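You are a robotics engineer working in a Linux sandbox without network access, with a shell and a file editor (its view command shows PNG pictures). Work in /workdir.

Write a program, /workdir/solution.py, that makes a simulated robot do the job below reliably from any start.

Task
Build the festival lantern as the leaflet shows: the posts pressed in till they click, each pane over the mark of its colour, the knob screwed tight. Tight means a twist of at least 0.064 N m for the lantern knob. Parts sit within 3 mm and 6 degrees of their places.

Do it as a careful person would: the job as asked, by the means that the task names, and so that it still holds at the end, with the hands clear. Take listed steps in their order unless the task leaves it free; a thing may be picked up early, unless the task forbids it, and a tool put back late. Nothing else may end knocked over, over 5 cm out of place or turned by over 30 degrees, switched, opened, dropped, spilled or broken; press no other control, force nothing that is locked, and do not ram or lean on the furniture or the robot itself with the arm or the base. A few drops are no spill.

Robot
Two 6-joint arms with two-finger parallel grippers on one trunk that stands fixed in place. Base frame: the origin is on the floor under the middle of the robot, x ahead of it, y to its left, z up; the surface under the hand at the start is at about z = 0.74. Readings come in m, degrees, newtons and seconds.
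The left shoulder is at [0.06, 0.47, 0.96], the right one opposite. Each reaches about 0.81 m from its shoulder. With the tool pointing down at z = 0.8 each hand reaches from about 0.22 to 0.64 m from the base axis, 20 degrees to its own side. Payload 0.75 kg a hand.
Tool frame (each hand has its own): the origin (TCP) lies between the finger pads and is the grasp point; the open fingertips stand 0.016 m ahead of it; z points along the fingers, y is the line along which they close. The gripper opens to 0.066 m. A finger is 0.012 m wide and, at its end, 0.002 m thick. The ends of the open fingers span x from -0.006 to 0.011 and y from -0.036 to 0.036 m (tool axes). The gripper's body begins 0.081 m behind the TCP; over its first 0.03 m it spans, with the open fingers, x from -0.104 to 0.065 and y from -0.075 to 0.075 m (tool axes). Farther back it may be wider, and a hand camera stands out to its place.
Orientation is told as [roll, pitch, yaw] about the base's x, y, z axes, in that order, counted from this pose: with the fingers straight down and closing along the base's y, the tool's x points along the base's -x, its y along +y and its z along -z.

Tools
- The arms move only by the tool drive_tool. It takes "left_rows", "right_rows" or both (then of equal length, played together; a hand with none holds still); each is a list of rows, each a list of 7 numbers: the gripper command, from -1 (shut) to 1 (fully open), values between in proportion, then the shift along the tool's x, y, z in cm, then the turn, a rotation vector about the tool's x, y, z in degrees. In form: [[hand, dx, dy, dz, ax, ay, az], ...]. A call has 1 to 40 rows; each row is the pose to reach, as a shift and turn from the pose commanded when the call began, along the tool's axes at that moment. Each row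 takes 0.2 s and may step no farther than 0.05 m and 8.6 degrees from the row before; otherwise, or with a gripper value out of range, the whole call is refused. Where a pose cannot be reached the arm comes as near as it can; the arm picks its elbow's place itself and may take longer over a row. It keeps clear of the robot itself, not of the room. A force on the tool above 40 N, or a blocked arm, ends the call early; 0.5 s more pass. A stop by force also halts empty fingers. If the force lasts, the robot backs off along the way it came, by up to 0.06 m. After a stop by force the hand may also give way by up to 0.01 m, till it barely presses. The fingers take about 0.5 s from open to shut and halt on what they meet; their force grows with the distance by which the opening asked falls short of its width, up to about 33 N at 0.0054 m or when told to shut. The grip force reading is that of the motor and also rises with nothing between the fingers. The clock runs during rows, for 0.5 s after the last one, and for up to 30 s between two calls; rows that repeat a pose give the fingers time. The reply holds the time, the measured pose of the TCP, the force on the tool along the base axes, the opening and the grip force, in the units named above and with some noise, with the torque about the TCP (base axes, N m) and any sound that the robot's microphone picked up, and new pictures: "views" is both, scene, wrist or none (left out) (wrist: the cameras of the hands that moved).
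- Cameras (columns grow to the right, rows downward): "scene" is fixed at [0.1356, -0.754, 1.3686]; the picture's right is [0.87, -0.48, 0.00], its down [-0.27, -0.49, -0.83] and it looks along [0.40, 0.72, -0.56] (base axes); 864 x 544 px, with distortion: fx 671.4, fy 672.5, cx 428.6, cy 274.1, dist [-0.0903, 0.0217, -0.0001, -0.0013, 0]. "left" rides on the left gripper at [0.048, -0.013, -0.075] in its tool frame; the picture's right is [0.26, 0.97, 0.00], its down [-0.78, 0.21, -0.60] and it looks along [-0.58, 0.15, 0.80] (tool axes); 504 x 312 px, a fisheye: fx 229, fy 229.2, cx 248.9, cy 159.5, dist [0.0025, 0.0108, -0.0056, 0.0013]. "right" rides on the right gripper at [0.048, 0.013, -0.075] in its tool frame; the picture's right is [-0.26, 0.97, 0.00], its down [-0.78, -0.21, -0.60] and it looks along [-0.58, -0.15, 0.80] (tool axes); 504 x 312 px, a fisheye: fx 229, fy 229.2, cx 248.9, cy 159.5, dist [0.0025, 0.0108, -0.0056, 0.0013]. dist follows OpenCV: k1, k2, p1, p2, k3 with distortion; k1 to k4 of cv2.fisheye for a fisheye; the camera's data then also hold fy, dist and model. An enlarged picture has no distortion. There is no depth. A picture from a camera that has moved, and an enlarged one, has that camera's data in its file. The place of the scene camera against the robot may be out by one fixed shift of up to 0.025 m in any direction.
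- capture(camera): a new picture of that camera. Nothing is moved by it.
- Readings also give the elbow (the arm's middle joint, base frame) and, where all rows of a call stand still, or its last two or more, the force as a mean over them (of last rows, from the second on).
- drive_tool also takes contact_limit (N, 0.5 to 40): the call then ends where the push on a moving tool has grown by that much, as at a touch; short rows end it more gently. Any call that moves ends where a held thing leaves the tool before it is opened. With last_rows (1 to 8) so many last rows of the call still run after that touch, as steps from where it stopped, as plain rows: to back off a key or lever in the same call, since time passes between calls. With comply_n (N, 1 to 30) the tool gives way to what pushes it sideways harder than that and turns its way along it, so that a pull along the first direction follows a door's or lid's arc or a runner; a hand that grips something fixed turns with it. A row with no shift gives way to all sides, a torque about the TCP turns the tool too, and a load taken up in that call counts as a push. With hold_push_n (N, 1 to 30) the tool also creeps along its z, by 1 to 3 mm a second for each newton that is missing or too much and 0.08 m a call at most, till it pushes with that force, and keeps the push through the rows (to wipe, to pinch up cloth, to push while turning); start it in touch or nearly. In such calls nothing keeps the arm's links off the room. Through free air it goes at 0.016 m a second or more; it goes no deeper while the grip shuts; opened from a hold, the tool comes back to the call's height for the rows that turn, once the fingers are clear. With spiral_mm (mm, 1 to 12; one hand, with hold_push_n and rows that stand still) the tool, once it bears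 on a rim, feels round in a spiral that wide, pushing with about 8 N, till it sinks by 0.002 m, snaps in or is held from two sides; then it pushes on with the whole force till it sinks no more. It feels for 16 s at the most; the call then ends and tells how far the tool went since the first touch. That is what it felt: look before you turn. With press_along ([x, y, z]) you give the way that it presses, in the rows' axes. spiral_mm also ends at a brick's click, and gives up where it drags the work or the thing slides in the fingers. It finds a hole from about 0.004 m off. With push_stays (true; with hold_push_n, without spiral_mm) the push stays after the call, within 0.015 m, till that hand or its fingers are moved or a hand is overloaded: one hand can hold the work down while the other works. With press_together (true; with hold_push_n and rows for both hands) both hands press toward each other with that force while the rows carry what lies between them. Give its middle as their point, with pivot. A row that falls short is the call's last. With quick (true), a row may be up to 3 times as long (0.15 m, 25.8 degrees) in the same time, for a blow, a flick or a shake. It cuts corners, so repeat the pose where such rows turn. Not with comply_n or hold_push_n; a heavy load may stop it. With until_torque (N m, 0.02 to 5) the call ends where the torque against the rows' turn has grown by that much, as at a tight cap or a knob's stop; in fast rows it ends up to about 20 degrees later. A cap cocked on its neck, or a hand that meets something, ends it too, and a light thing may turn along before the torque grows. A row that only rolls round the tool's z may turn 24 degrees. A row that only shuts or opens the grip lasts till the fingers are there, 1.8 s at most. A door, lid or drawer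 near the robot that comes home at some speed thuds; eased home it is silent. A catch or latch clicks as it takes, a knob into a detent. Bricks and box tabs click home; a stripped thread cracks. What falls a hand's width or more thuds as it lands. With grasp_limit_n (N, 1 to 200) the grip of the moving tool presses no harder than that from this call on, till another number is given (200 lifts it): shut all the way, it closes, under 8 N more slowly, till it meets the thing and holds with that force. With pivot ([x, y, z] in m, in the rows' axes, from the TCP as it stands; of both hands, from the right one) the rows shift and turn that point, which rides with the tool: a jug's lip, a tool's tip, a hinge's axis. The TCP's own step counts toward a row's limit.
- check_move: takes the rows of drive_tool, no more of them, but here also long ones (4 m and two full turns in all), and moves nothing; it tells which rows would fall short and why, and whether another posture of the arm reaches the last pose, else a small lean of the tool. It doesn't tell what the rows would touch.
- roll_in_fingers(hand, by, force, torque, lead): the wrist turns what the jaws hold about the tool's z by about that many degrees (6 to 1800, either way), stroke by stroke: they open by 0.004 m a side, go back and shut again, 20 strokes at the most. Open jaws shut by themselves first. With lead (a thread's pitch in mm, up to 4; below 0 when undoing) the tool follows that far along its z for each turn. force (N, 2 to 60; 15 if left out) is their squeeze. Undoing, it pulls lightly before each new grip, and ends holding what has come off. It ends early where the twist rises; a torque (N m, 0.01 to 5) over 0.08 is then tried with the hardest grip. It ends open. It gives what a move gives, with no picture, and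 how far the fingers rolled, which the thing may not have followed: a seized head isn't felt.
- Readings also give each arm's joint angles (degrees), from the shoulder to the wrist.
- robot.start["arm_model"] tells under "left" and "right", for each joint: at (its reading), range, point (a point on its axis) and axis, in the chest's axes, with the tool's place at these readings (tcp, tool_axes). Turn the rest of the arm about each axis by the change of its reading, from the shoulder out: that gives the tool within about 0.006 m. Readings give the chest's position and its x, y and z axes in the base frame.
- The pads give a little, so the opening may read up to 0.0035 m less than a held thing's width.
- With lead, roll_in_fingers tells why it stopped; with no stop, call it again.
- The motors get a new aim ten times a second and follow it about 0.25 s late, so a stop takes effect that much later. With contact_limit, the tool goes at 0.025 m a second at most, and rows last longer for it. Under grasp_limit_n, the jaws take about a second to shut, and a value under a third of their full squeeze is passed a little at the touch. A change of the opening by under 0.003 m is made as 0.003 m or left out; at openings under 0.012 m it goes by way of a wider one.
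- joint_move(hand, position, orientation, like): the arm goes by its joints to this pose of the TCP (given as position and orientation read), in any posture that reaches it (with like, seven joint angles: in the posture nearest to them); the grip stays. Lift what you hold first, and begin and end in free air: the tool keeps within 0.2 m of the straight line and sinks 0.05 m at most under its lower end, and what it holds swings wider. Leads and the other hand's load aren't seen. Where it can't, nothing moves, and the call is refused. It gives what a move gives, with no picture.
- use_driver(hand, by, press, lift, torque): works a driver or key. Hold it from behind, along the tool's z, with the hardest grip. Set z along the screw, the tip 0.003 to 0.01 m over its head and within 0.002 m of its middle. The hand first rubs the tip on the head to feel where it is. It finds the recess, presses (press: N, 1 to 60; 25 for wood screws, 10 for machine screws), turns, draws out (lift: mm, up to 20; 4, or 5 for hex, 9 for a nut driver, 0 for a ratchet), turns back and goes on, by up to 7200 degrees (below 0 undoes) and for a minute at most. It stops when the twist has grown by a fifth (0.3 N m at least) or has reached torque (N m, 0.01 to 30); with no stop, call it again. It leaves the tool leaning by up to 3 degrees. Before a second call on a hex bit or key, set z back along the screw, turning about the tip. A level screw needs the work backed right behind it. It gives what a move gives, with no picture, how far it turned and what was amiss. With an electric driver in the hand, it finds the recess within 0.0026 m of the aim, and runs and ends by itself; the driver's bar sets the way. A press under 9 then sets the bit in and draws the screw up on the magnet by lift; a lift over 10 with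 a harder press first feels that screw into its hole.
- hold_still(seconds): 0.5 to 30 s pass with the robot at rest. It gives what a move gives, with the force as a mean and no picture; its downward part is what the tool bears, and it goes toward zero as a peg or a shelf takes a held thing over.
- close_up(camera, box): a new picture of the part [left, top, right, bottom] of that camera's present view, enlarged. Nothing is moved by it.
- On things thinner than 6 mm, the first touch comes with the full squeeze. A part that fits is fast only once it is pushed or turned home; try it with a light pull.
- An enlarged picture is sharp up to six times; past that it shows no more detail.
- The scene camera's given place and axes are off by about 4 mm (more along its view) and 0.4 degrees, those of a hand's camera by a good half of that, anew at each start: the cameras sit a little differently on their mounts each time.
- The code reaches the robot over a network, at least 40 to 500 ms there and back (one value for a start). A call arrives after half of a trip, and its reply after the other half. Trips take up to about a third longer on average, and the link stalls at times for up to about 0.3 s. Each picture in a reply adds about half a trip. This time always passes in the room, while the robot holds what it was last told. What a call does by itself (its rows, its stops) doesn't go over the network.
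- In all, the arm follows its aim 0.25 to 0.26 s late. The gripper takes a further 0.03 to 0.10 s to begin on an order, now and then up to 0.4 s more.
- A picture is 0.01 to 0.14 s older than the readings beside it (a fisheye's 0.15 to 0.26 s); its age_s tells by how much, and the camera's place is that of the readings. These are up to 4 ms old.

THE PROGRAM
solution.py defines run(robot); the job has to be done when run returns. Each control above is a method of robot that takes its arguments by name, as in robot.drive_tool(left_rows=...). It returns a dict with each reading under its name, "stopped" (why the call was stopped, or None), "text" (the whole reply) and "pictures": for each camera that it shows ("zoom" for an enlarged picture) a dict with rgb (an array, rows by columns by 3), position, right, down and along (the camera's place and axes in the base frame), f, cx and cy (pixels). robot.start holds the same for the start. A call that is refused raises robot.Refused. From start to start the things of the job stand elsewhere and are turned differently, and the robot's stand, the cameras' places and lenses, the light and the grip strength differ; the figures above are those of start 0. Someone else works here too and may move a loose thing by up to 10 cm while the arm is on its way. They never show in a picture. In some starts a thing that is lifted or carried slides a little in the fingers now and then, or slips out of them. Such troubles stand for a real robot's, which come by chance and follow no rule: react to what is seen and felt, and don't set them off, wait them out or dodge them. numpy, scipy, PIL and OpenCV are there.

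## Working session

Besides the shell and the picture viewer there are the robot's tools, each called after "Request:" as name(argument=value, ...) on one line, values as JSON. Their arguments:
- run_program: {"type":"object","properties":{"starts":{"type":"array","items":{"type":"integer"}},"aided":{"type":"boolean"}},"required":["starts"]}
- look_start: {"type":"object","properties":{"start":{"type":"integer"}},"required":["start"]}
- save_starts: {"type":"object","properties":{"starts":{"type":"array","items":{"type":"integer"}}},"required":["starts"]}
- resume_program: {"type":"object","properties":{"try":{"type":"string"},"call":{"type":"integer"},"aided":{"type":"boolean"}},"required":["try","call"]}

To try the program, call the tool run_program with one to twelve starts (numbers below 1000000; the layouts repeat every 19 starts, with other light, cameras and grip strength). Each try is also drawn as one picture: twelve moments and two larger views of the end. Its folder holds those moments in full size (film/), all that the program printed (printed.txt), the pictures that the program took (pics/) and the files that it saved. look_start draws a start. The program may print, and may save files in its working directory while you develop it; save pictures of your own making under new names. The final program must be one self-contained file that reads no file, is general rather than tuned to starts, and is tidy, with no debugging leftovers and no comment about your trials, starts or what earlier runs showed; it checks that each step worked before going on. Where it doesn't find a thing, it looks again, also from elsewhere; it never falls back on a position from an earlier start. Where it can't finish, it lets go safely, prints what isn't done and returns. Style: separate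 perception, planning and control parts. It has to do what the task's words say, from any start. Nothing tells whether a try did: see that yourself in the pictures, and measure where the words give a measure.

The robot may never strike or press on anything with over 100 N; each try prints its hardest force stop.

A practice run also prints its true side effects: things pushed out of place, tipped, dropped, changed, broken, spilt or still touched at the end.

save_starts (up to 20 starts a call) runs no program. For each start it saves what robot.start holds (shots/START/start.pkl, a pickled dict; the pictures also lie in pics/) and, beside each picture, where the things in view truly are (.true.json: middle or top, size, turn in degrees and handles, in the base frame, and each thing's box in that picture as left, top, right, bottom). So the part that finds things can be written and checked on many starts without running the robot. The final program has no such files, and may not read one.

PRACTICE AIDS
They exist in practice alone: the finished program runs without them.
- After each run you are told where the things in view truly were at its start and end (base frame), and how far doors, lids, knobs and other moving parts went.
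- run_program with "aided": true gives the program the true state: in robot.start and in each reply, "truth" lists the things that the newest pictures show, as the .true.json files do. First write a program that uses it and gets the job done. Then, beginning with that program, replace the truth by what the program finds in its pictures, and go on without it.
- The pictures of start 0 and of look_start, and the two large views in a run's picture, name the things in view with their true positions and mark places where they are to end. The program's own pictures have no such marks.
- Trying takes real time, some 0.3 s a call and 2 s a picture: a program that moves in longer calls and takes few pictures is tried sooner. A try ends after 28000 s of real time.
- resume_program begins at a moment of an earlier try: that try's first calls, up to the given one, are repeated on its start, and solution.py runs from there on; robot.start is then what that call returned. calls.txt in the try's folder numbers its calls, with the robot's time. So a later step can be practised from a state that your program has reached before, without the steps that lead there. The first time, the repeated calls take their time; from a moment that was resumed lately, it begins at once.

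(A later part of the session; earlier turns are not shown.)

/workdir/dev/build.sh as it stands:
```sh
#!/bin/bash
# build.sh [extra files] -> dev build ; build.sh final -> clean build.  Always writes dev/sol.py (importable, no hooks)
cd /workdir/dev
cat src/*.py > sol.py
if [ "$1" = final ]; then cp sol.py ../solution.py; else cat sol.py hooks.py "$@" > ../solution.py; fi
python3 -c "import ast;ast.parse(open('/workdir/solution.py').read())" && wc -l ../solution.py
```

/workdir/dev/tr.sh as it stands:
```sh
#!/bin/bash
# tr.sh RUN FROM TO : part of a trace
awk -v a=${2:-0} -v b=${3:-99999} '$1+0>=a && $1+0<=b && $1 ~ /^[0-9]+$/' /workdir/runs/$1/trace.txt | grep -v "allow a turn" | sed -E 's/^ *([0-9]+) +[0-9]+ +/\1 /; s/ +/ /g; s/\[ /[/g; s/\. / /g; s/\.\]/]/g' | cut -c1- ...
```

View /workdir/runs/037_start179/film.png

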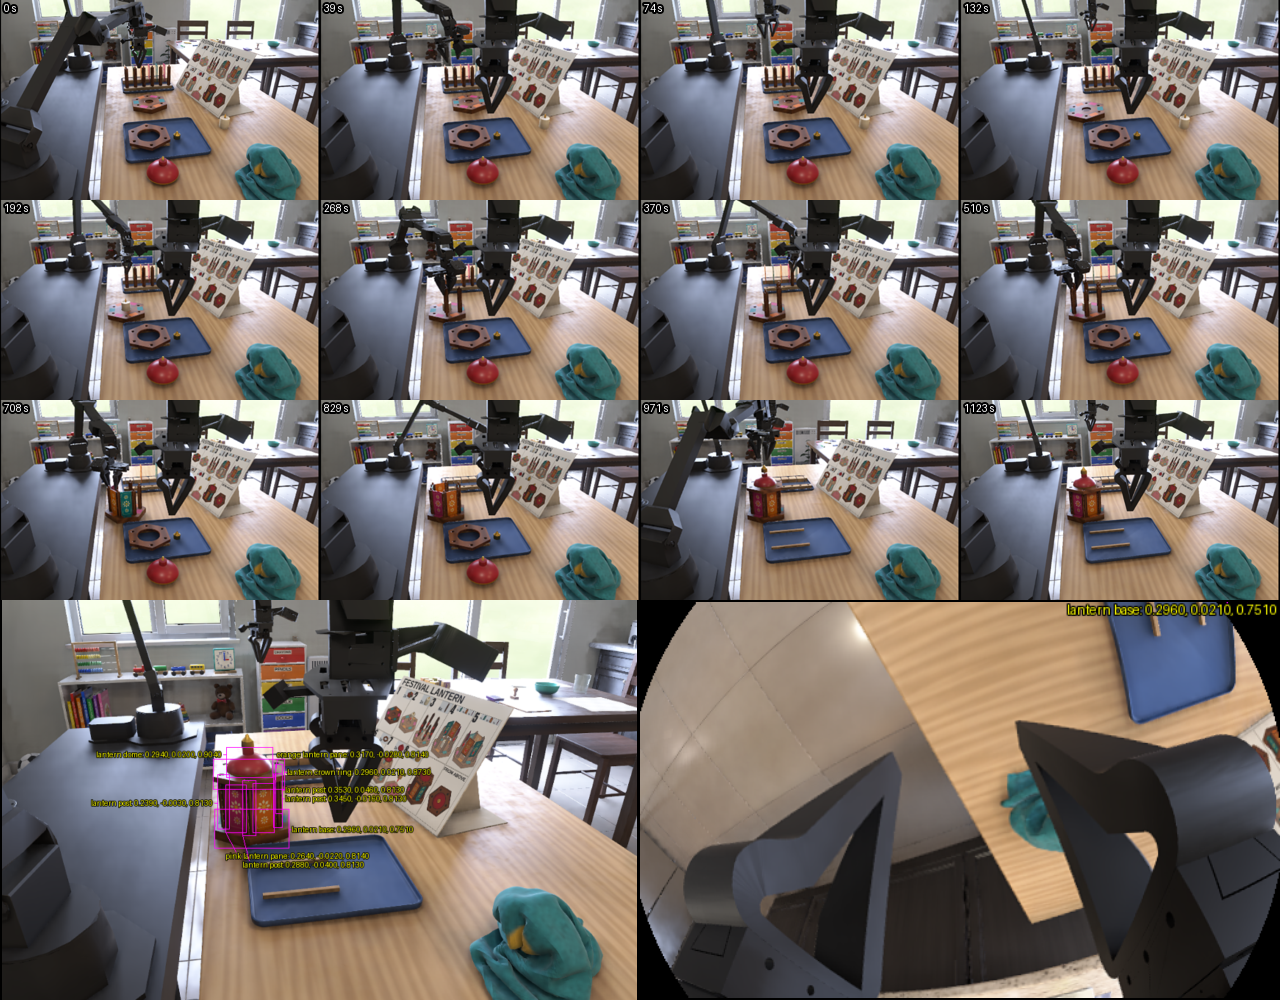

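```bash
cd /workdir; cp -r dev/src dev/src_037; for r in 179 182; do echo == $r; grep -E "screw |knob_gap 0|torque" runs/037_start$r/trace.txt | tail -8 | cut -c1-150; done; W=130 dev/tr.sh 037_start182 548 556 | head -14;  W=150 dev/tr.sh 037_start185 70 84 | head -30; ls runs/037_start179/film
```

```text
== 179
 682  1075  screw False force 10.5 q 165 z 947.3
 686  1080  < knob_gap 0.0021
 690  1089   ! drive_tool stopped in row 17 (right hand): the torque grew by the amount asked; the commanded pose is now the measured one {}
 691  1090  screw True force 10.5 q 70 z 945.2
 695  1094  < knob_gap 0.0014
 701  1102   ! drive_tool stopped in row 3 (right hand): the torque grew by the amount asked; the commanded pose is now the measured one {}
 702  1103  screw True force 10.5 q -162 z 945.8
 706  1105  < knob_gap 0.0012
== 182
 676  1081  screw False force 9.0 q 165 z 944.3
 680  1086  < knob_gap 0.0016
 685  1096   ! drive_tool stopped in row 16 (right hand): the torque grew by the amount asked; the commanded pose is now the measured one {}
 686  1097  screw True force 9.0 q 52 z 943.1
 690  1101  < knob_gap 0.0008
 695  1109   ! drive_tool stopped in row 3 (right hand): the torque grew by the amount asked; the commanded pose is now the measured one {}
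 696  1110  screw True force 9.0 q -158 z 943.9
 700  1112  < knob_gap 0.0010
548 sink [0.1 1 1 ] F [-1 -0.8 1.7]
548 > pick_up right dome 0.0250
549 move_fingers op 21.6 f 32
550 creep 6 miss [1.9 0.9 5 0.2 -0.4 0.1] F [-0.2 0 -2.5] op 21.6
550 > put_in right dome
550 > line_up right dome
551 fit#164 dome pic 551 share 0.83 n 98 [-1.2 0.5 -0.8 0.3 1.5 -0.5] at [447.7 -338.7 769.9]
552 ! drive_tool stopped in row 6 (right hand): the held thing left the tool; the commanded pose is now the measured one {'heard':
552 RAISE Upset stopped in row 6 (right hand): the held thing left the tool; the commanded pose is now the measured one
552 > take_stock
553 move_fingers op 20.0 f 0
554 creep 4 miss [0.2 -0.2 0.6 0 -0.2 -0 ] F [-0.5 -0.1 -2.2] op 20.0
556 go [266.8 -100.4 957.7] [62 9 99 -2 61 0]
70 fit#50 base pic 70 share 0.98 n 242 [-0.3 -2.5 -0.2 0.1 0.1 -1.9] at [318.3 -16.4 761.7]
70 CKPT drawing the base near
70 > set_candle
70 > mount right candle
70 > take right candle
70 > approach right candle 0.0620 0.0470
71 go [692.1 -351.7 842.9] [10 51 56 5 49 -16]
72 fit#51 candle pic 72 share 0.07 n 7 [0.8 -0.2 0.6 -0 0.1 -0 ] at [693.3 -348.9 742 ]
72 RAISE Upset the candle is not where it was
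72 > take_stock
73 creep 4 miss [-0.7 -0.1 -0.3 -0.1 0.1 0.1] F [0.1 0.2 -1 ] op 62.1
74 go [269.9 -102.3 945.9] [61 9 100 -1 63 -3]
75 fit#52 base pic 75 share 0.95 n 279 [-0.1 0.2 0.1 0 -0 0 ] at [318.2 -16.2 761.8]
75 > find_part right candle
75 > search right
76 go [391 -332.3 1035.6] [23 1 94 -1 87 -3]
77 > recognise right tray
77 fit#53 tray pic 77 share 0.81 n 80 [4.4 -2.5 -0.1 0.2 -0.3 -0.5] at [445.4 -293.5 739.9]
77 fit#54 tray pic 77 share 0.55 n 60 [-0.2 -2.6 -0.2 -0.2 -0.1 -0.5] at [473.8 -293.6 739.8]
78 fit#55 tray pic 78 share 0.72 n 75 [-4.8 0.5 0.9 0.2 0.4 0.1] at [440.6 -293 740.8]
78 < recognise True
78 > search right
79 go [248.8 -331 1040.8] [37 -23 118 -1 87 -3]
82 fit#56 candle pic 81 share 0.28 n 15 [-0.8 7.8 0.2 -0.4 0.3 -0.2] at [653.2 -241.2 740.2]
82 fit#57 candle pic 81 share 0.46 n 23 [2.1 4.5 0.5 -0.5 0 0.3] at [635.1 -244.5 759.5]
82 fit#58 candle pic 81 share 0.38 n 10 [3.4 11.7 1.5 -0.8 0.5 -6.6] at [638.2 -245.8 760.5]
82 fit#59 candle pic 81 share 0.13 n 5 [5.2 -0.7 0.9 -0.1 0.5 2.4] at [645.1 -265.3 759.9]
82 fit#60 candle pic 81 share 0.23 n 7 [1 9.7 0.6 -0.5 -0 1.2] at [648.5 -259.2 759.6]
82 fit#61 candle pic 81 share 0.29 n 9 [-2.3 9.6 0.8 -1.1 -0.1 -3.1] at [653.9 -260.3 759.8]
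82 fit#62 candle pic 81 share 0.23 n 14 [-1.3 -2.9 -0.4 0.1 -0.2 2.9] at [663.2 -270 758.6]
00_0s.png
01_39s.png
02_74s.png
03_132s.png
04_192s.png
05_268s.png
06_370s.png
07_510s.png
08_708s.png
09_829s.png
10_971s.png
11_1123s.png
```

```bash
cd /workdir && dev/build.sh final && grep -nE "open\(|pickle|truth|print\(|import " solution.py && grep -nE "#" solution.py | grep -v "====" | cut -c1-170; md5sum solution.py
```

```text
2416 ../solution.py
14:import contextlib
15:import functools
16:import itertools
18:import cv2
19:import numpy as np
20:from scipy.optimize import least_squares
21:from scipy.spatial import ConvexHull
22:from scipy.spatial.transform import Rotation
2412:        print(f"Stopped at {job.steps[0][0]}: {trouble}.")
2413:        print("Not done:", ", ".join(name for name, _ in job.steps))
2416:        print("The lantern is built and its knob is tight.")
41:# Geometry
177:# Shapes
197:# The colours of the things under even light.
202:# How paints of little colour differ from the table (see tints_of), and how much that varies.
379:# One finger in the tool's frame, with its tip on the plane y = 0, and the rest of the hand.
387:PAD = np.array([2.5, 0, 11]) * MM        # where the fingertips press
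395:# The parts that may topple: the height of their waist, and the tilts at which they come to rest.
445:# Strips on the leaflet's page, beside it and before it: their heights, points and weights.
470:# What a part shows where it stands on another thing: its paint, points, their heights and its weight.
495:# Perception
498:REACHES = (1.5 * MM, 0.8 * MM, 0.5 * MM)      # how far a fit looks for each edge, round by round
499:UNSEEN = 0.25                                 # how much a place that is out of sight counts as having a paint
575:        self.scale = norm(pull, axis=1)                       # pixels for each metre
576:        self.jacobian = np.c_[pull, np.cross(points, pull)]   # pixels for each unit of twist
820:# Planning
823:JOINTS = [0, 1, 3, 4, 5, 6]          # the readings hold one entry that is no joint
824:LEAST_ELBOW = 33 * DEG               # straighter than this the arm cannot be placed well
825:LEAST_WRIST = 14 * DEG               # and straighter than this the wrist winds up
1013:        self.slot, self.home = pose, None      # its first place on its holder, and where it was last picked up
1014:        self.failed_grips = []                 # the lines along which the fingers have closed on it in vain
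1038:        self.floor = TABLE + 0.145       # the hands stay above all that may stand there, till it has been seen
1377:# Control
1380:STIFFNESS = np.array([250.0, 320.0, 180.0, 60.0, 135.0, 60.0])     # N m for each radian
1381:PLAY = np.array([0.12, 0.7, 0.4, 0.25, 0.3, 0.2]) * DEG            # how far friction lets a joint trail
1394:        self.lag = np.array([sag - PLAY, sag + PLAY])     # angle less command, when turning up and down
1395:        self.wrist_lag = -0.15 * DEG                      # the same after the wrist has taken a run-up
1628:# Looking
1631:# The places on the table at which each hand looks when it searches.
1634:# For each kind of thing: the height of its frame over its ground, and the least score and share that count as seen.
1878:# The job
1881:MOST_SETBACKS = 5              # in one step
1884:MOST_TURN = 100 * DEG          # by which the lantern is turned in one haul
1886:CLICK_TRAVEL = 1 * MM          # by which a post sinks as it clicks
1887:SLIDES = np.array([-15, -12, -9, -6, -3, 3, 6]) * MM           # how a part may have slid in the fingers
1888:# By how many millimetres and degrees a held part may be off, at the first look and at the second.
1891:# Where a seat is tried, one time after the other: away from the shoulder and to the side.
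1919:        self.side, self.place = "right", None          # the arm at work, and where the lantern is to stand
1920:        self.first_bay, self.front = None, None        # the bay that is filled first, and the one that is to face left
1921:        self.part, self.seat = None, None              # the part that is being put in, and where
1922:        self.last_post, self.clicks = None, 0          # the last post, and the clicks that were heard before it
1924:    # ---- getting ready
2001:    # ---- handling a part
2211:    # ---- the parts
2328:    # ---- setbacks
6dd51ab508132afad762d834482fc63a  solution.py
```

Request:
run_program(starts=[186,187,188,189,190,191,192,193,194,195])

```text
start 186: the program ran to its end; ended at 1229 s after 810 calls; force stops 0; side effects: none; picture: runs/038_start186/film.png
truly, at the start (base frame, m): lantern base middle [0.446, 0.049, 0.751], turned 176.0 degrees; electric candle middle [0.58, -0.139, 0.769], turned -96.0 degrees; pink lantern pane middle [0.48, 0.385, 0.796], turned -98.0 degrees; orange lantern pane middle [0.343, 0.404, 0.796], turned -98.0 degrees; teal lantern pane middle [0.525, 0.379, 0.796], turned -98.0 degrees; pink lantern pane middle [0.571, 0.373, 0.796], turned -98.0 degrees; orange lantern pane middle [0.434, 0.391, 0.796], turned -98.0 degrees; teal lantern pane middle [0.389, 0.397, 0.796], turned -98.0 degrees; lantern crown ring middle [0.362, -0.24, 0.757], turned -90.0 degrees; lantern dome middle [0.498, -0.24, 0.776], turned -90.0 degrees; lantern post middle [0.327, 0.285, 0.81], turned -98.0 degrees; lantern post middle [0.373, 0.279, 0.81], turned -98.0 degrees; lantern post middle [0.418, 0.272, 0.81], turned -98.0 degrees; lantern post middle [0.464, 0.266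, 0.81], turned -98.0 degrees; lantern post middle [0.51, 0.26, 0.81], turned -98.0 degrees; lantern post middle [0.555, 0.254, 0.81], turned -98.0 degrees
truly, at the end (base frame, m): lantern base middle [0.32, -0.016, 0.751], turned 24.0 degrees; electric candle middle [0.32, -0.016, 0.784], turned 145.0 degrees; pink lantern pane middle [0.288, -0.06, 0.814], turned 144.0 degrees; orange lantern pane middle [0.341, -0.065, 0.814], turned 25.0 degrees; teal lantern pane middle [0.267, -0.011, 0.814], turned -96.0 degrees; orange lantern pane middle [0.297, 0.033, 0.814], turned 24.0 degrees; teal lantern pane middle [0.373, -0.021, 0.814], turned 85.0 degrees; lantern crown ring middle [0.32, -0.016, 0.873], turned -36.0 degrees; lantern dome middle [0.319, -0.018, 0.904], turned -53.0 degrees; lantern post middle [0.269, 0.021, 0.813], turned 25.0 degrees; lantern post middle [0.326, 0.046, 0.813], turned 25.0 degrees; lantern post middle [0.263, -0.041, 0.813], turned 25.0 degrees; lantern post middle [0.376, 0.01, 0.813], turned 25.0 degrees; lantern post middle [0.314, -0.077, 0.813], turned 25.0 degrees; lantern post middle [0.37, -0.052, 0.813], turned 24.0 degrees; lantern knob middle [0.319, -0.018, 0.938], turned 46.0 degrees
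The lantern is built and its knob is tight.

start 187: the program ran to its end; ended at 1401 s after 752 calls; force stops 0; side effects: none; picture: runs/038_start187/film.png
truly, at the start (base frame, m): lantern base middle [0.274, -0.092, 0.751], turned 178.0 degrees; electric candle middle [0.484, -0.224, 0.769], turned -169.0 degrees; pink lantern pane middle [0.37, 0.288, 0.796], turned -95.0 degrees; orange lantern pane middle [0.232, 0.3, 0.796], turned -95.0 degrees; teal lantern pane middle [0.416, 0.284, 0.796], turned -95.0 degrees; pink lantern pane middle [0.461, 0.28, 0.796], turned -95.0 degrees; orange lantern pane middle [0.324, 0.292, 0.796], turned -95.0 degrees; teal lantern pane middle [0.278, 0.296, 0.796], turned -95.0 degrees; lantern crown ring middle [0.262, -0.34, 0.757], turned -90.0 degrees; lantern dome middle [0.333, -0.512, 0.772], turned 87.0 degrees; lantern post middle [0.222, 0.181, 0.81], turned -95.0 degrees; lantern post middle [0.268, 0.177, 0.81], turned -95.0 degrees; lantern post middle [0.314, 0.173, 0.81], turned -95.0 degrees; lantern post middle [0.359, 0.169, 0.81], turned -95.0 degrees; lantern post middle [0.405, 0.165, 0.81], turned -95.0 degrees; lantern post middle [0.451, 0.161, 0.81], turned -95.0 degrees
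truly, at the end (base frame, m): lantern base middle [0.292, -0.03, 0.751], turned 22.0 degrees; electric candle middle [0.292, -0.03, 0.783], turned 73.0 degrees; pink lantern pane middle [0.259, -0.072, 0.814], turned 143.0 degrees; orange lantern pane middle [0.312, -0.08, 0.814], turned -157.0 degrees; teal lantern pane middle [0.239, -0.022, 0.814], turned -98.0 degrees; pink lantern pane middle [0.325, 0.014, 0.814], turned -38.0 degrees; orange lantern pane middle [0.272, 0.02, 0.814], turned 22.0 degrees; teal lantern pane middle [0.346, -0.038, 0.814], turned 82.0 degrees; lantern crown ring middle [0.292, -0.03, 0.873], turned -98.0 degrees; lantern dome middle [0.292, -0.032, 0.904], turned 150.0 degrees; lantern post middle [0.243, 0.009, 0.813], turned 22.0 degrees; lantern post middle [0.301, 0.032, 0.813], turned 22.0 degrees; lantern post middle [0.235, -0.053, 0.813], turned 22.0 degrees; lantern post middle [0.35, -0.006, 0.813], turned 22.0 degrees; lantern post middle [0.284, -0.091, 0.813], turned 22.0 degrees; lantern post middle [0.341, -0.068, 0.813], turned 82.0 degrees
The lantern is built and its knob is tight.

start 188: the program ran to its end; ended at 1067 s after 642 calls; force stops 0; side effects: none; picture: runs/038_start188/film.png
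truly, at the start (base frame, m): lantern base middle [0.355, -0.099, 0.751], turned 87.0 degrees; electric candle middle [0.397, -0.257, 0.773], turned -108.0 degrees; pink lantern pane middle [0.361, 0.26, 0.796], turned -95.0 degrees; orange lantern pane middle [0.224, 0.271, 0.796], turned -95.0 degrees; teal lantern pane middle [0.407, 0.257, 0.796], turned -95.0 degrees; pink lantern pane middle [0.453, 0.253, 0.796], turned -95.0 degrees; orange lantern pane middle [0.315, 0.264, 0.796], turned -95.0 degrees; teal lantern pane middle [0.27, 0.268, 0.796], turned -95.0 degrees; lantern crown ring middle [0.262, -0.34, 0.757], turned -90.0 degrees; lantern dome middle [0.411, -0.365, 0.777], turned 117.0 degrees; lantern post middle [0.214, 0.152, 0.81], turned -95.0 degrees; lantern post middle [0.26, 0.148, 0.81], turned -95.0 degrees; lantern post middle [0.306, 0.144, 0.81], turned -95.0 degrees; lantern post middle [0.352, 0.141, 0.81], turned -95.0 degrees; lantern post middle [0.397, 0.137, 0.81], turned -95.0 degrees; lantern post middle [0.443, 0.133, 0.81], turned -95.0 degrees
truly, at the end (base frame, m): lantern base middle [0.316, -0.014, 0.751], turned -155.0 degrees; electric candle middle [0.316, -0.014, 0.783], turned 136.0 degrees; pink lantern pane middle [0.284, -0.057, 0.814], turned 144.0 degrees; orange lantern pane middle [0.338, -0.063, 0.814], turned 24.0 degrees; teal lantern pane middle [0.262, -0.008, 0.814], turned -96.0 degrees; pink lantern pane middle [0.347, 0.031, 0.814], turned -35.0 degrees; orange lantern pane middle [0.293, 0.035, 0.814], turned 25.0 degrees; teal lantern pane middle [0.369, -0.019, 0.814], turned 86.0 degrees; lantern crown ring middle [0.315, -0.014, 0.873], turned -95.0 degrees; lantern dome middle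 [0.316, -0.014, 0.904], turned 161.0 degrees; lantern post middle [0.322, 0.048, 0.813], turned 25.0 degrees; lantern post middle [0.265, 0.022, 0.813], turned 25.0 degrees; lantern post middle [0.372, 0.012, 0.813], turned 24.0 degrees; lantern post middle [0.259, -0.039, 0.813], turned 25.0 degrees; lantern post middle [0.366, -0.05, 0.813], turned 24.0 degrees; lantern post middle [0.31, -0.075, 0.813], turned 85.0 degrees
Stopped at the knob: the fingers cannot get at the toppled knob.
Not done: the knob, screwing the knob tight, clearing the hands

start 189: the program ran to its end; ended at 1195 s after 712 calls; force stops 0; side effects: none; picture: runs/038_start189/film.png
truly, at the start (base frame, m): lantern base middle [0.366, -0.164, 0.751], turned -58.0 degrees; electric candle middle [0.58, -0.4, 0.769], turned 96.0 degrees; pink lantern pane middle [0.388, 0.165, 0.796], turned -90.0 degrees; orange lantern pane middle [0.25, 0.165, 0.796], turned -90.0 degrees; teal lantern pane middle [0.434, 0.165, 0.796], turned -90.0 degrees; pink lantern pane middle [0.48, 0.165, 0.796], turned -90.0 degrees; orange lantern pane middle [0.342, 0.165, 0.796], turned -90.0 degrees; teal lantern pane middle [0.296, 0.165, 0.796], turned -90.0 degrees; lantern crown ring middle [0.312, -0.44, 0.757], turned -90.0 degrees; lantern dome middle [0.448, -0.44, 0.776], turned -90.0 degrees; lantern post middle [0.25, 0.045, 0.81], turned -90.0 degrees; lantern post middle [0.296, 0.045, 0.81], turned -90.0 degrees; lantern post middle [0.342, 0.045, 0.81], turned -90.0 degrees; lantern post middle [0.388, 0.045, 0.81], turned -90.0 degrees; lantern post middle [0.434, 0.045, 0.81], turned -90.0 degrees; lantern post middle [0.48, 0.045, 0.81], turned -90.0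 degrees
truly, at the end (base frame, m): lantern base middle [0.286, -0.097, 0.751], turned 56.0 degrees; pink lantern pane middle [0.282, -0.15, 0.814], turned 175.0 degrees; orange lantern pane middle [0.33, -0.127, 0.814], turned 56.0 degrees; teal lantern pane middle [0.237, -0.119, 0.814], turned -65.0 degrees; pink lantern pane middle [0.29, -0.043, 0.814], turned -4.0 degrees; orange lantern pane middle [0.241, -0.066, 0.814], turned -124.0 degrees; teal lantern pane middle [0.334, -0.074, 0.814], turned 115.0 degrees; lantern crown ring middle [0.285, -0.097, 0.873], turned -64.0 degrees; lantern dome middle [0.285, -0.099, 0.904], turned -44.0 degrees; lantern post middle [0.259, -0.041, 0.813], turned -64.0 degrees; lantern post middle [0.321, -0.045, 0.813], turned 56.0 degrees; lantern post middle [0.224, -0.092, 0.813], turned 115.0 degrees; lantern post middle [0.347, -0.101, 0.813], turned -5.0 degrees; lantern post middle [0.251, -0.148, 0.813], turned 57.0 degrees; lantern post middle [0.313, -0.152, 0.813], turned 56.0 degrees; lantern knob middle [0.285, -0.099, 0.938], turned -46.0 degrees
The lantern is built and its knob is tight.

start 190: the program ran to its end; ended at 1250 s after 693 calls; force stops 0; side effects: none; picture: runs/038_start190/film.png
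truly, at the start (base frame, m): lantern base middle [0.466, 0.047, 0.751], turned -140.0 degrees; electric candle middle [0.555, -0.152, 0.773], turned -90.0 degrees; pink lantern pane middle [0.514, 0.369, 0.796], turned -92.0 degrees; orange lantern pane middle [0.376, 0.373, 0.796], turned -92.0 degrees; teal lantern pane middle [0.56, 0.367, 0.796], turned -92.0 degrees; pink lantern pane middle [0.606, 0.366, 0.796], turned -92.0 degrees; orange lantern pane middle [0.468, 0.37, 0.796], turned -92.0 degrees; teal lantern pane middle [0.422, 0.371, 0.796], turned -92.0 degrees; lantern crown ring middle [0.412, -0.24, 0.757], turned -90.0 degrees; lantern dome middle [0.556, -0.291, 0.776], turned 67.0 degrees; lantern post middle [0.373, 0.253, 0.81], turned -92.0 degrees; lantern post middle [0.419, 0.251, 0.81], turned -92.0 degrees; lantern post middle [0.465, 0.25, 0.81], turned -92.0 degrees; lantern post middle [0.511, 0.249, 0.81], turned -92.0 degrees; lantern post middle [0.557, 0.248, 0.81], turned -92.0 degrees; lantern post middle [0.603, 0.246, 0.81], turned -92.0 degrees
truly, at the end (base frame, m): lantern base middle [0.341, -0.027, 0.751], turned 24.0 degrees; pink lantern pane middle [0.31, -0.07, 0.814], turned 144.0 degrees; orange lantern pane middle [0.363, -0.076, 0.814], turned 25.0 degrees; orange lantern pane middle [0.318, 0.022, 0.814], turned -155.0 degrees; teal lantern pane middle [0.394, -0.032, 0.814], turned 85.0 degrees; lantern crown ring middle [0.341, -0.028, 0.873], turned -96.0 degrees; lantern dome middle [0.34, -0.029, 0.904], turned 90.0 degrees; lantern post middle [0.347, 0.035, 0.813], turned 24.0 degrees; lantern post middle [0.29, 0.009, 0.813], turned 25.0 degrees; lantern post middle [0.397, -0.001, 0.813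], turned 26.0 degrees; lantern post middle [0.284, -0.053, 0.813], turned 25.0 degrees; lantern post middle [0.391, -0.063, 0.813], turned 24.0 degrees; lantern post middle [0.335, -0.089, 0.813], turned 24.0 degrees; lantern knob middle [0.34, -0.029, 0.938], turned -66.0 degrees; blue post tray middle [0.488, 0.324, 0.753], turned -91.0 degrees; blue roof tray middle [0.465, -0.24, 0.746], turned -90.0 degrees
The lantern is built and its knob is tight.

start 191: the program ran to its end; ended at 1298 s after 754 calls; force stops 0; side effects: none; picture: runs/038_start191/film.png
truly, at the start (base frame, m): lantern base middle [0.367, 0.059, 0.751], turned 34.0 degrees; electric candle middle [0.48, -0.152, 0.773], turned 18.0 degrees; pink lantern pane middle [0.398, 0.374, 0.796], turned -84.0 degrees; orange lantern pane middle [0.261, 0.36, 0.796], turned -84.0 degrees; teal lantern pane middle [0.444, 0.378, 0.796], turned -84.0 degrees; pink lantern pane middle [0.49, 0.383, 0.796], turned -84.0 degrees; orange lantern pane middle [0.352, 0.369, 0.796], turned -84.0 degrees; teal lantern pane middle [0.307, 0.364, 0.796], turned -84.0 degrees; lantern crown ring middle [0.312, -0.24, 0.757], turned -90.0 degrees; lantern dome middle [0.457, -0.282, 0.777], turned 27.0 degrees; lantern post middle [0.273, 0.241, 0.81], turned -84.0 degrees; lantern post middle [0.318, 0.245, 0.81], turned -84.0 degrees; lantern post middle [0.364, 0.25, 0.81], turned -84.0 degrees; lantern post middle [0.41, 0.254, 0.81], turned -84.0 degrees; lantern post middle [0.456, 0.259, 0.81], turned -84.0 degrees; lantern post middle [0.501, 0.263, 0.81], turned -84.0 degrees
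truly, at the end (base frame, m): lantern base middle [0.317, -0.011, 0.751], turned -156.0 degrees; pink lantern pane middle [0.285, -0.054, 0.814], turned 143.0 degrees; orange lantern pane middle [0.338, -0.061, 0.814], turned 24.0 degrees; teal lantern pane middle [0.264, -0.005, 0.814], turned -96.0 degrees; pink lantern pane middle [0.349, 0.033, 0.814], turned -36.0 degrees; orange lantern pane middle [0.295, 0.037, 0.814], turned 24.0 degrees; teal lantern pane middle [0.371, -0.017, 0.814], turned 85.0 degrees; lantern crown ring middle [0.317, -0.012, 0.873], turned -36.0 degrees; lantern dome middle [0.316, -0.013, 0.904], turned 30.0 degrees; lantern post middle [0.267, 0.025, 0.813], turned 24.0 degrees; lantern post middle [0.324, 0.05, 0.813], turned 23.0 degrees; lantern post middle [0.26, -0.036, 0.813], turned 24.0 degrees; lantern post middle [0.374, 0.014, 0.813], turned 22.0 degrees; lantern post middle [0.31, -0.073, 0.813], turned 23.0 degrees; lantern post middle [0.367, -0.048, 0.813], turned 83.0 degrees; lantern knob middle [0.316, -0.013, 0.938], turned -28.0 degrees
The lantern is built and its knob is tight.

start 192: the program ran to its end; ended at 1250 s after 751 calls; force stops 0; side effects: none; picture: runs/038_start192/film.png
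truly, at the start (base frame, m): lantern base middle [0.372, -0.033, 0.751], turned -175.0 degrees; electric candle middle [0.586, -0.356, 0.769], turned -114.0 degrees; pink lantern pane middle [0.401, 0.279, 0.796], turned -85.0 degrees; orange lantern pane middle [0.263, 0.266, 0.796], turned -85.0 degrees; teal lantern pane middle [0.446, 0.284, 0.796], turned -85.0 degrees; pink lantern pane middle [0.492, 0.288, 0.796], turned -85.0 degrees; orange lantern pane middle [0.355, 0.275, 0.796], turned -85.0 degrees; teal lantern pane middle [0.309, 0.271, 0.796], turned -85.0 degrees; lantern crown ring middle [0.312, -0.34, 0.757], turned -90.0 degrees; lantern dome middle [0.448, -0.34, 0.776], turned -90.0 degrees; lantern post middle [0.274, 0.147, 0.81], turned -85.0 degrees; lantern post middle [0.32, 0.151, 0.81], turned -85.0 degrees; lantern post middle [0.366, 0.156, 0.81], turned -85.0 degrees; lantern post middle [0.412, 0.16, 0.81], turned -85.0 degrees; lantern post middle [0.458, 0.164, 0.81], turned -85.0 degrees; lantern post middle [0.503, 0.169, 0.81], turned -85.0 degrees
truly, at the end (base frame, m): lantern base middle [0.318, -0.016, 0.751], turned 25.0 degrees; pink lantern pane middle [0.287, -0.06, 0.814], turned 145.0 degrees; orange lantern pane middle [0.341, -0.065, 0.814], turned -156.0 degrees; teal lantern pane middle [0.265, -0.01, 0.814], turned -95.0 degrees; pink lantern pane middle [0.35, 0.028, 0.814], turned -35.0 degrees; orange lantern pane middle [0.296, 0.033, 0.814], turned 25.0 degrees; teal lantern pane middle [0.372, -0.02, 0.814], turned 86.0 degrees; lantern crown ring middle [0.318, -0.016, 0.873], turned -35.0 degrees; lantern dome middle [0.318, -0.018, 0.904], turned -65.0 degrees; lantern post middle [0.324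, 0.046, 0.813], turned 25.0 degrees; lantern post middle [0.268, 0.02, 0.813], turned 25.0 degrees; lantern post middle [0.375, 0.01, 0.813], turned 25.0 degrees; lantern post middle [0.262, -0.042, 0.813], turned 25.0 degrees; lantern post middle [0.369, -0.051, 0.813], turned 25.0 degrees; lantern post middle [0.313, -0.078, 0.813], turned 85.0 degrees; lantern knob middle [0.318, -0.018, 0.938], turned 68.0 degrees
The lantern is built and its knob is tight.

start 193: the program ran to its end; ended at 1258 s after 689 calls; force stops 0; side effects: none; picture: runs/038_start193/film.png
truly, at the start (base frame, m): lantern base middle [0.363, 0.005, 0.751], turned 29.0 degrees; electric candle middle [0.669, -0.266, 0.769], turned 64.0 degrees; pink lantern pane middle [0.458, 0.331, 0.796], turned -94.0 degrees; orange lantern pane middle [0.321, 0.34, 0.796], turned -94.0 degrees; teal lantern pane middle [0.504, 0.328, 0.796], turned -94.0 degrees; pink lantern pane middle [0.55, 0.326, 0.796], turned -94.0 degrees; orange lantern pane middle [0.413, 0.334, 0.796], turned -94.0 degrees; teal lantern pane middle [0.367, 0.337, 0.796], turned -94.0 degrees; lantern crown ring middle [0.362, -0.29, 0.757], turned -90.0 degrees; lantern dome middle [0.498, -0.29, 0.776], turned -90.0 degrees; lantern post middle [0.313, 0.22, 0.81], turned -94.0 degrees; lantern post middle [0.359, 0.217, 0.81], turned -94.0 degrees; lantern post middle [0.405, 0.214, 0.81], turned -94.0 degrees; lantern post middle [0.451, 0.211, 0.81], turned -94.0 degrees; lantern post middle [0.497, 0.209, 0.81], turned -94.0 degrees; lantern post middle [0.543, 0.206, 0.81], turned -94.0 degrees
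truly, at the end (base frame, m): lantern base middle [0.332, -0.02, 0.751], turned -157.0 degrees; pink lantern pane middle [0.3, -0.063, 0.814], turned 143.0 degrees; orange lantern pane middle [0.353, -0.069, 0.814], turned -156.0 degrees; teal lantern pane middle [0.279, -0.013, 0.814], turned -97.0 degrees; pink lantern pane middle [0.364, 0.024, 0.814], turned -37.0 degrees; orange lantern pane middle [0.31, 0.03, 0.814], turned 23.0 degrees; teal lantern pane middle [0.385, -0.027, 0.814], turned 84.0 degrees; lantern crown ring middle [0.332, -0.02, 0.873], turned -37.0 degrees; lantern dome middle [0.331, -0.022, 0.904], turned -68.0 degrees; lantern post middle [0.283, 0.018, 0.813], turned 24.0 degrees; lantern post middle [0.34, 0.042, 0.813], turned 23.0 degrees; lantern post middle [0.275, -0.044, 0.813], turned 23.0 degrees; lantern post middle [0.389, 0.005, 0.813], turned 22.0 degrees; lantern post middle [0.325, -0.081, 0.813], turned 23.0 degrees; lantern post middle [0.382, -0.057, 0.813], turned 22.0 degrees; lantern knob middle [0.331, -0.022, 0.938], turned 179.0 degrees
The lantern is built and its knob is tight.

start 194: the program ran to its end; ended at 1280 s after 707 calls; force stops 0; side effects: none; picture: runs/038_start194/film.png
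truly, at the start (base frame, m): lantern base middle [0.314, 0.054, 0.751], turned -107.0 degrees; electric candle middle [0.535, -0.259, 0.769], turned 61.0 degrees; pink lantern pane middle [0.364, 0.379, 0.796], turned -94.0 degrees; orange lantern pane middle [0.226, 0.39, 0.796], turned -94.0 degrees; teal lantern pane middle [0.41, 0.376, 0.796], turned -94.0 degrees; pink lantern pane middle [0.456, 0.372, 0.796], turned -94.0 degrees; orange lantern pane middle [0.318, 0.383, 0.796], turned -94.0 degrees; teal lantern pane middle [0.272, 0.386, 0.796], turned -94.0 degrees; lantern crown ring middle [0.262, -0.24, 0.757], turned -90.0 degrees; lantern dome middle [0.398, -0.24, 0.776], turned -90.0 degrees; lantern post middle [0.217, 0.27, 0.81], turned -94.0 degrees; lantern post middle [0.263, 0.266, 0.81], turned -94.0 degrees; lantern post middle [0.309, 0.263, 0.81], turned -94.0 degrees; lantern post middle [0.355, 0.259, 0.81], turned -94.0 degrees; lantern post middle [0.401, 0.256, 0.81], turned -94.0 degrees; lantern post middle [0.447, 0.252, 0.81], turned -94.0 degrees
truly, at the end (base frame, m): lantern base middle [0.288, -0.002, 0.751], turned 23.0 degrees; pink lantern pane middle [0.256, -0.045, 0.814], turned 144.0 degrees; orange lantern pane middle [0.309, -0.051, 0.814], turned -157.0 degrees; teal lantern pane middle [0.235, 0.006, 0.814], turned -97.0 degrees; pink lantern pane middle [0.321, 0.042, 0.814], turned -37.0 degrees; orange lantern pane middle [0.267, 0.048, 0.814], turned 23.0 degrees; teal lantern pane middle [0.342, -0.009, 0.814], turned 83.0 degrees; lantern crown ring middle [0.288, -0.002, 0.873], turned -98.0 degrees; lantern dome middle [0.288, -0.002, 0.904], turned -88.0 degrees; lantern post middle [0.239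, 0.036, 0.813], turned 24.0 degrees; lantern post middle [0.296, 0.06, 0.813], turned 23.0 degrees; lantern post middle [0.231, -0.026, 0.813], turned 23.0 degrees; lantern post middle [0.346, 0.022, 0.813], turned 23.0 degrees; lantern post middle [0.281, -0.063, 0.813], turned 23.0 degrees; lantern post middle [0.338, -0.039, 0.813], turned 21.0 degrees; lantern knob middle [0.288, -0.002, 0.938], turned -26.0 degrees
The lantern is built and its knob is tight.

start 195: the program ran to its end; ended at 1231 s after 737 calls; force stops 0; side effects: none; picture: runs/038_start195/film.png
truly, at the start (base frame, m): lantern base middle [0.35, -0.199, 0.751], turned -19.0 degrees; electric candle middle [0.64, -0.401, 0.769], turned -81.0 degrees; pink lantern pane middle [0.405, 0.183, 0.796], turned -88.0 degrees; orange lantern pane middle [0.267, 0.178, 0.796], turned -88.0 degrees; teal lantern pane middle [0.451, 0.185, 0.796], turned -88.0 degrees; pink lantern pane middle [0.497, 0.186, 0.796], turned -88.0 degrees; orange lantern pane middle [0.359, 0.181, 0.796], turned -88.0 degrees; teal lantern pane middle [0.313, 0.18, 0.796], turned -88.0 degrees; lantern crown ring middle [0.312, -0.44, 0.757], turned -90.0 degrees; lantern dome middle [0.448, -0.44, 0.776], turned -90.0 degrees; lantern post middle [0.271, 0.058, 0.81], turned -88.0 degrees; lantern post middle [0.317, 0.06, 0.81], turned -88.0 degrees; lantern post middle [0.363, 0.061, 0.81], turned -88.0 degrees; lantern post middle [0.409, 0.063, 0.81], turned -88.0 degrees; lantern post middle [0.455, 0.065, 0.81], turned -88.0 degrees; lantern post middle [0.501, 0.066, 0.81], turned -88.0 degrees
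truly, at the end (base frame, m): lantern base middle [0.288, -0.069, 0.751], turned -125.0 degrees; pink lantern pane middle [0.284, -0.122, 0.814], turned 175.0 degrees; orange lantern pane middle [0.333, -0.099, 0.814], turned 56.0 degrees; teal lantern pane middle [0.24, -0.091, 0.814], turned -65.0 degrees; pink lantern pane middle [0.292, -0.015, 0.814], turned -5.0 degrees; orange lantern pane middle [0.245, -0.038, 0.814], turned -125.0 degrees; teal lantern pane middle [0.337, -0.046, 0.814], turned 115.0 degrees; lantern crown ring middle [0.288, -0.07, 0.873], turned -65.0 degrees; lantern dome middle [0.289, -0.071, 0.904], turned -130.0 degrees; lantern post middle [0.262, -0.013, 0.813], turned -5.0 degrees; lantern post middle [0.227, -0.064, 0.813], turned 115.0 degrees; lantern post middle [0.253, -0.12, 0.813], turned 55.0 degrees; lantern post middle [0.35, -0.074, 0.813], turned -6.0 degrees; lantern post middle [0.315, -0.125, 0.813], turned 115.0 degrees; lantern knob middle [0.289, -0.071, 0.938], turned -110.0 degrees; blue roof tray middle [0.365, -0.44, 0.746], turned -90.0 degrees
The lantern is built and its knob is tight.
```

View /workdir/runs/038_start188/film.png

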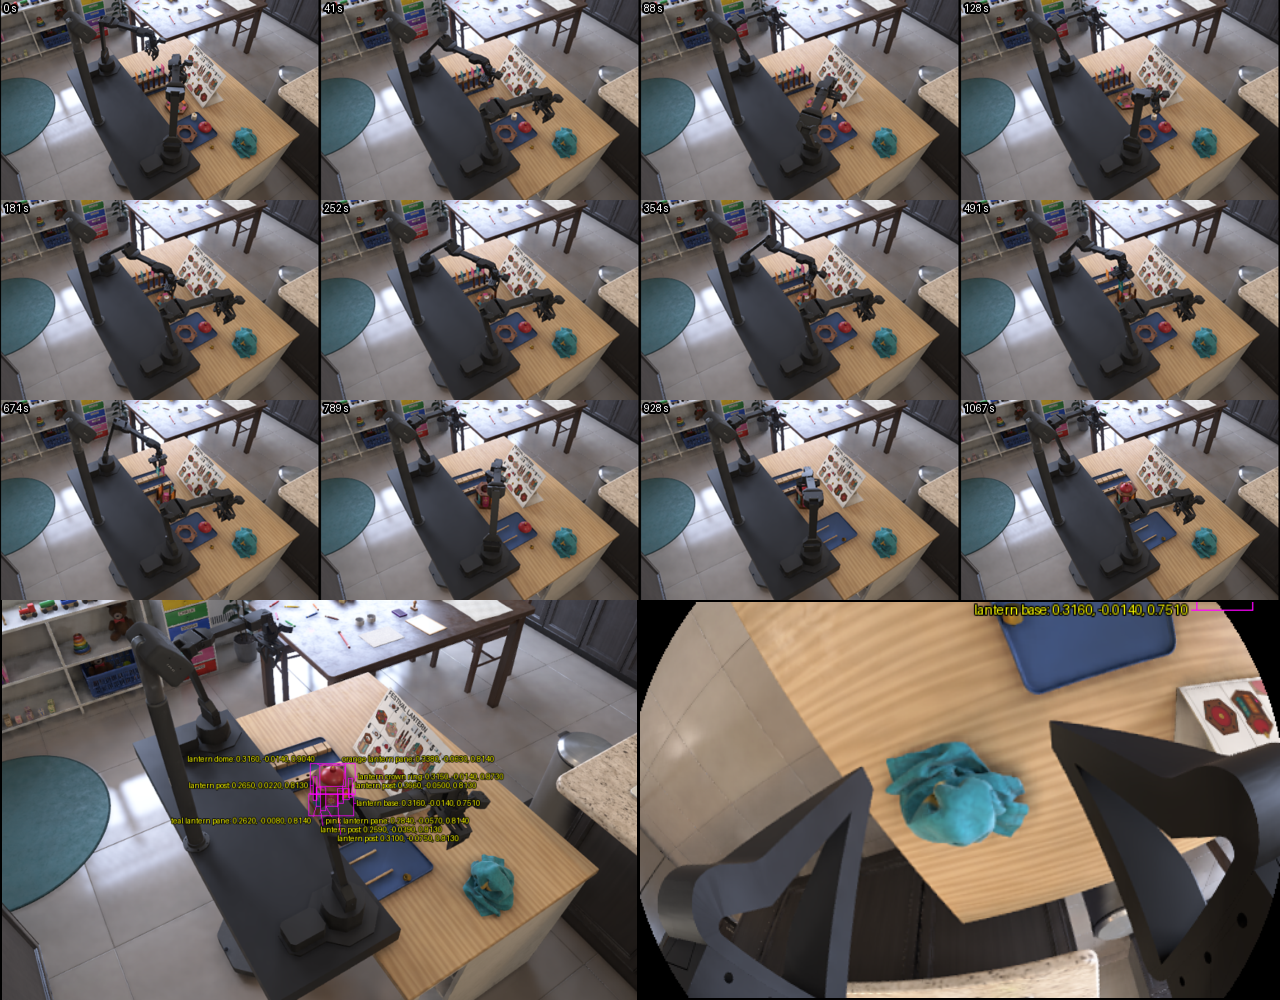

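```bash
cd /workdir && cp solution.py dev/final_038.py; tail -62 runs/038_start188/calls.txt | cut -c1-110 | awk 'NR<=40'; ls runs/038_start188/pics/*.png | tail -24 | xargs -n1 basename | tr '\n' ' '; echo; grep -il "left the tool" runs/038_*/calls.txt
```

```text
581 952.0 s close_up
582 958.1 s drive_tool
583 958.3 s close_up
584 962.8 s drive_tool
585 968.8 s drive_tool
586 968.9 s close_up
587 970.9 s drive_tool
588 971.0 s close_up
589 974.1 s drive_tool
590 974.2 s close_up
591 979.2 s drive_tool
592 979.3 s close_up
593 982.4 s drive_tool
594 982.5 s capture
595 983.3 s close_up
596 985.0 s drive_tool
597 985.1 s capture
598 985.4 s close_up
599 985.5 s close_up
600 989.0 s drive_tool
601 989.1 s close_up
602 992.6 s drive_tool
603 992.7 s close_up
604 998.8 s drive_tool
605 998.9 s close_up
606 1005.5 s drive_tool
607 1005.6 s close_up
608 1007.1 s drive_tool
609 1008.5 s drive_tool
610 1009.7 s drive_tool
611 1015.5 s drive_tool
612 1016.5 s drive_tool
613 1017.7 s drive_tool
614 1019.5 s drive_tool
615 1021.1 s drive_tool
616 1024.6 s drive_tool
617 1024.7 s close_up
618 1026.7 s drive_tool
619 1026.8 s close_up
620 1029.7 s drive_tool
640_zoom.png 642_zoom.png 645_zoom.png 647_right.png 648_zoom.png 650_right.png 651_zoom.png 652_zoom.png 654_zoom.png 656_zoom.png 658_zoom.png 660_zoom.png 670_zoom.png 672_zoom.png 674_zoom.png 677_zoom.png 679_right.png 680_zoom.png 682_right.png 683_zoom.png 684_zoom.png 686_zoom.png 688_zoom.png 690_zoom.png 
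```

```bash
cd /workdir && sed -n 560,584p runs/038_start188/calls.txt | cut -c1-100 | tr '\n' ';'; echo; tail -22 runs/038_start188/calls.txt | tr '\n' ';'; echo; ls runs/038_start188/pics/*.png | tail -44 | xargs -n1 basename | tr '\n' ' '; cat dev/mont.py | head -12; python3 dev/mont.py tmp/a.png 8 170 $(ls runs/038_start188/pics/*.png | tail -32)
```

```text
560 917.6 s drive_tool;561 917.7 s close_up;562 922.4 s drive_tool;563 928.4 s drive_tool;564 928.5 s close_up;565 930.5 s drive_tool;566 930.6 s close_up;567 933.5 s drive_tool;568 933.6 s close_up;569 938.6 s drive_tool;570 938.7 s close_up;571 941.8 s drive_tool;572 941.9 s capture;573 942.7 s close_up;574 944.4 s drive_tool;575 944.5 s capture;576 944.8 s close_up;577 944.9 s close_up;578 948.4 s drive_tool;579 948.5 s close_up;580 951.9 s drive_tool;581 952.0 s close_up;582 958.1 s drive_tool;583 958.3 s close_up;584 962.8 s drive_tool;
621 1029.8 s close_up;622 1034.8 s drive_tool;623 1034.9 s close_up;624 1038.0 s drive_tool;625 1038.1 s capture;626 1038.9 s close_up;627 1040.6 s drive_tool;628 1040.7 s capture;629 1041.0 s close_up;630 1041.1 s close_up;631 1044.4 s drive_tool;632 1044.5 s close_up;633 1048.0 s drive_tool;634 1048.1 s close_up;635 1054.2 s drive_tool;636 1054.3 s close_up;637 1058.3 s drive_tool;638 1059.9 s drive_tool;639 1063.3 s drive_tool;640 1064.5 s drive_tool;641 1066.1 s drive_tool;642 1067.3 s drive_tool;
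602_zoom.png 604_right.png 605_zoom.png 606_zoom.png 608_zoom.png 610_zoom.png 612_zoom.png 616_zoom.png 618_zoom.png 620_zoom.png 622_zoom.png 624_right.png 625_zoom.png 627_right.png 628_zoom.png 629_zoom.png 631_zoom.png 633_zoom.png 635_zoom.png 638_zoom.png 640_zoom.png 642_zoom.png 645_zoom.png 647_right.png 648_zoom.png 650_right.png 651_zoom.png 652_zoom.png 654_zoom.png 656_zoom.png 658_zoom.png 660_zoom.png 670_zoom.png 672_zoom.png 674_zoom.png 677_zoom.png 679_right.png 680_zoom.png 682_right.png 683_zoom.png 684_zoom.png 686_zoom.png 688_zoom.png 690_zoom.png import sys,glob,cv2,numpy as np,os
# mont.py out cols cell files...
out,cols,cell=sys.argv[1],int(sys.argv[2]),int(sys.argv[3]); fs=sys.argv[4:]
ims=[]
for f in fs:
    im=cv2.imread(f); s=cell/max(im.shape[:2]); im=cv2.resize(im,None,fx=s,fy=s,interpolation=cv2.INTER_AREA if s<1 else cv2.INTER_CUBIC)
    cv2.putText(im,os.path.basename(f)[:-4],(3,14),0,.5,(0,255,0),1); ims.append(im)
rows=[]
for i in range(0,len(ims),cols):
    g=ims[i:i+cols]; h=max(a.shape[0] for a in g)
    r=np.hstack([np.pad(a,((0,h-a.shape[0]),(0,cell-a.shape[1]),(0,0))) for a in g]); rows.append(np.pad(r,((0,0),(0,cols*cell-r.shape[1]),(0,0))))
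cv2.imwrite(out,np.vstack(rows))
```

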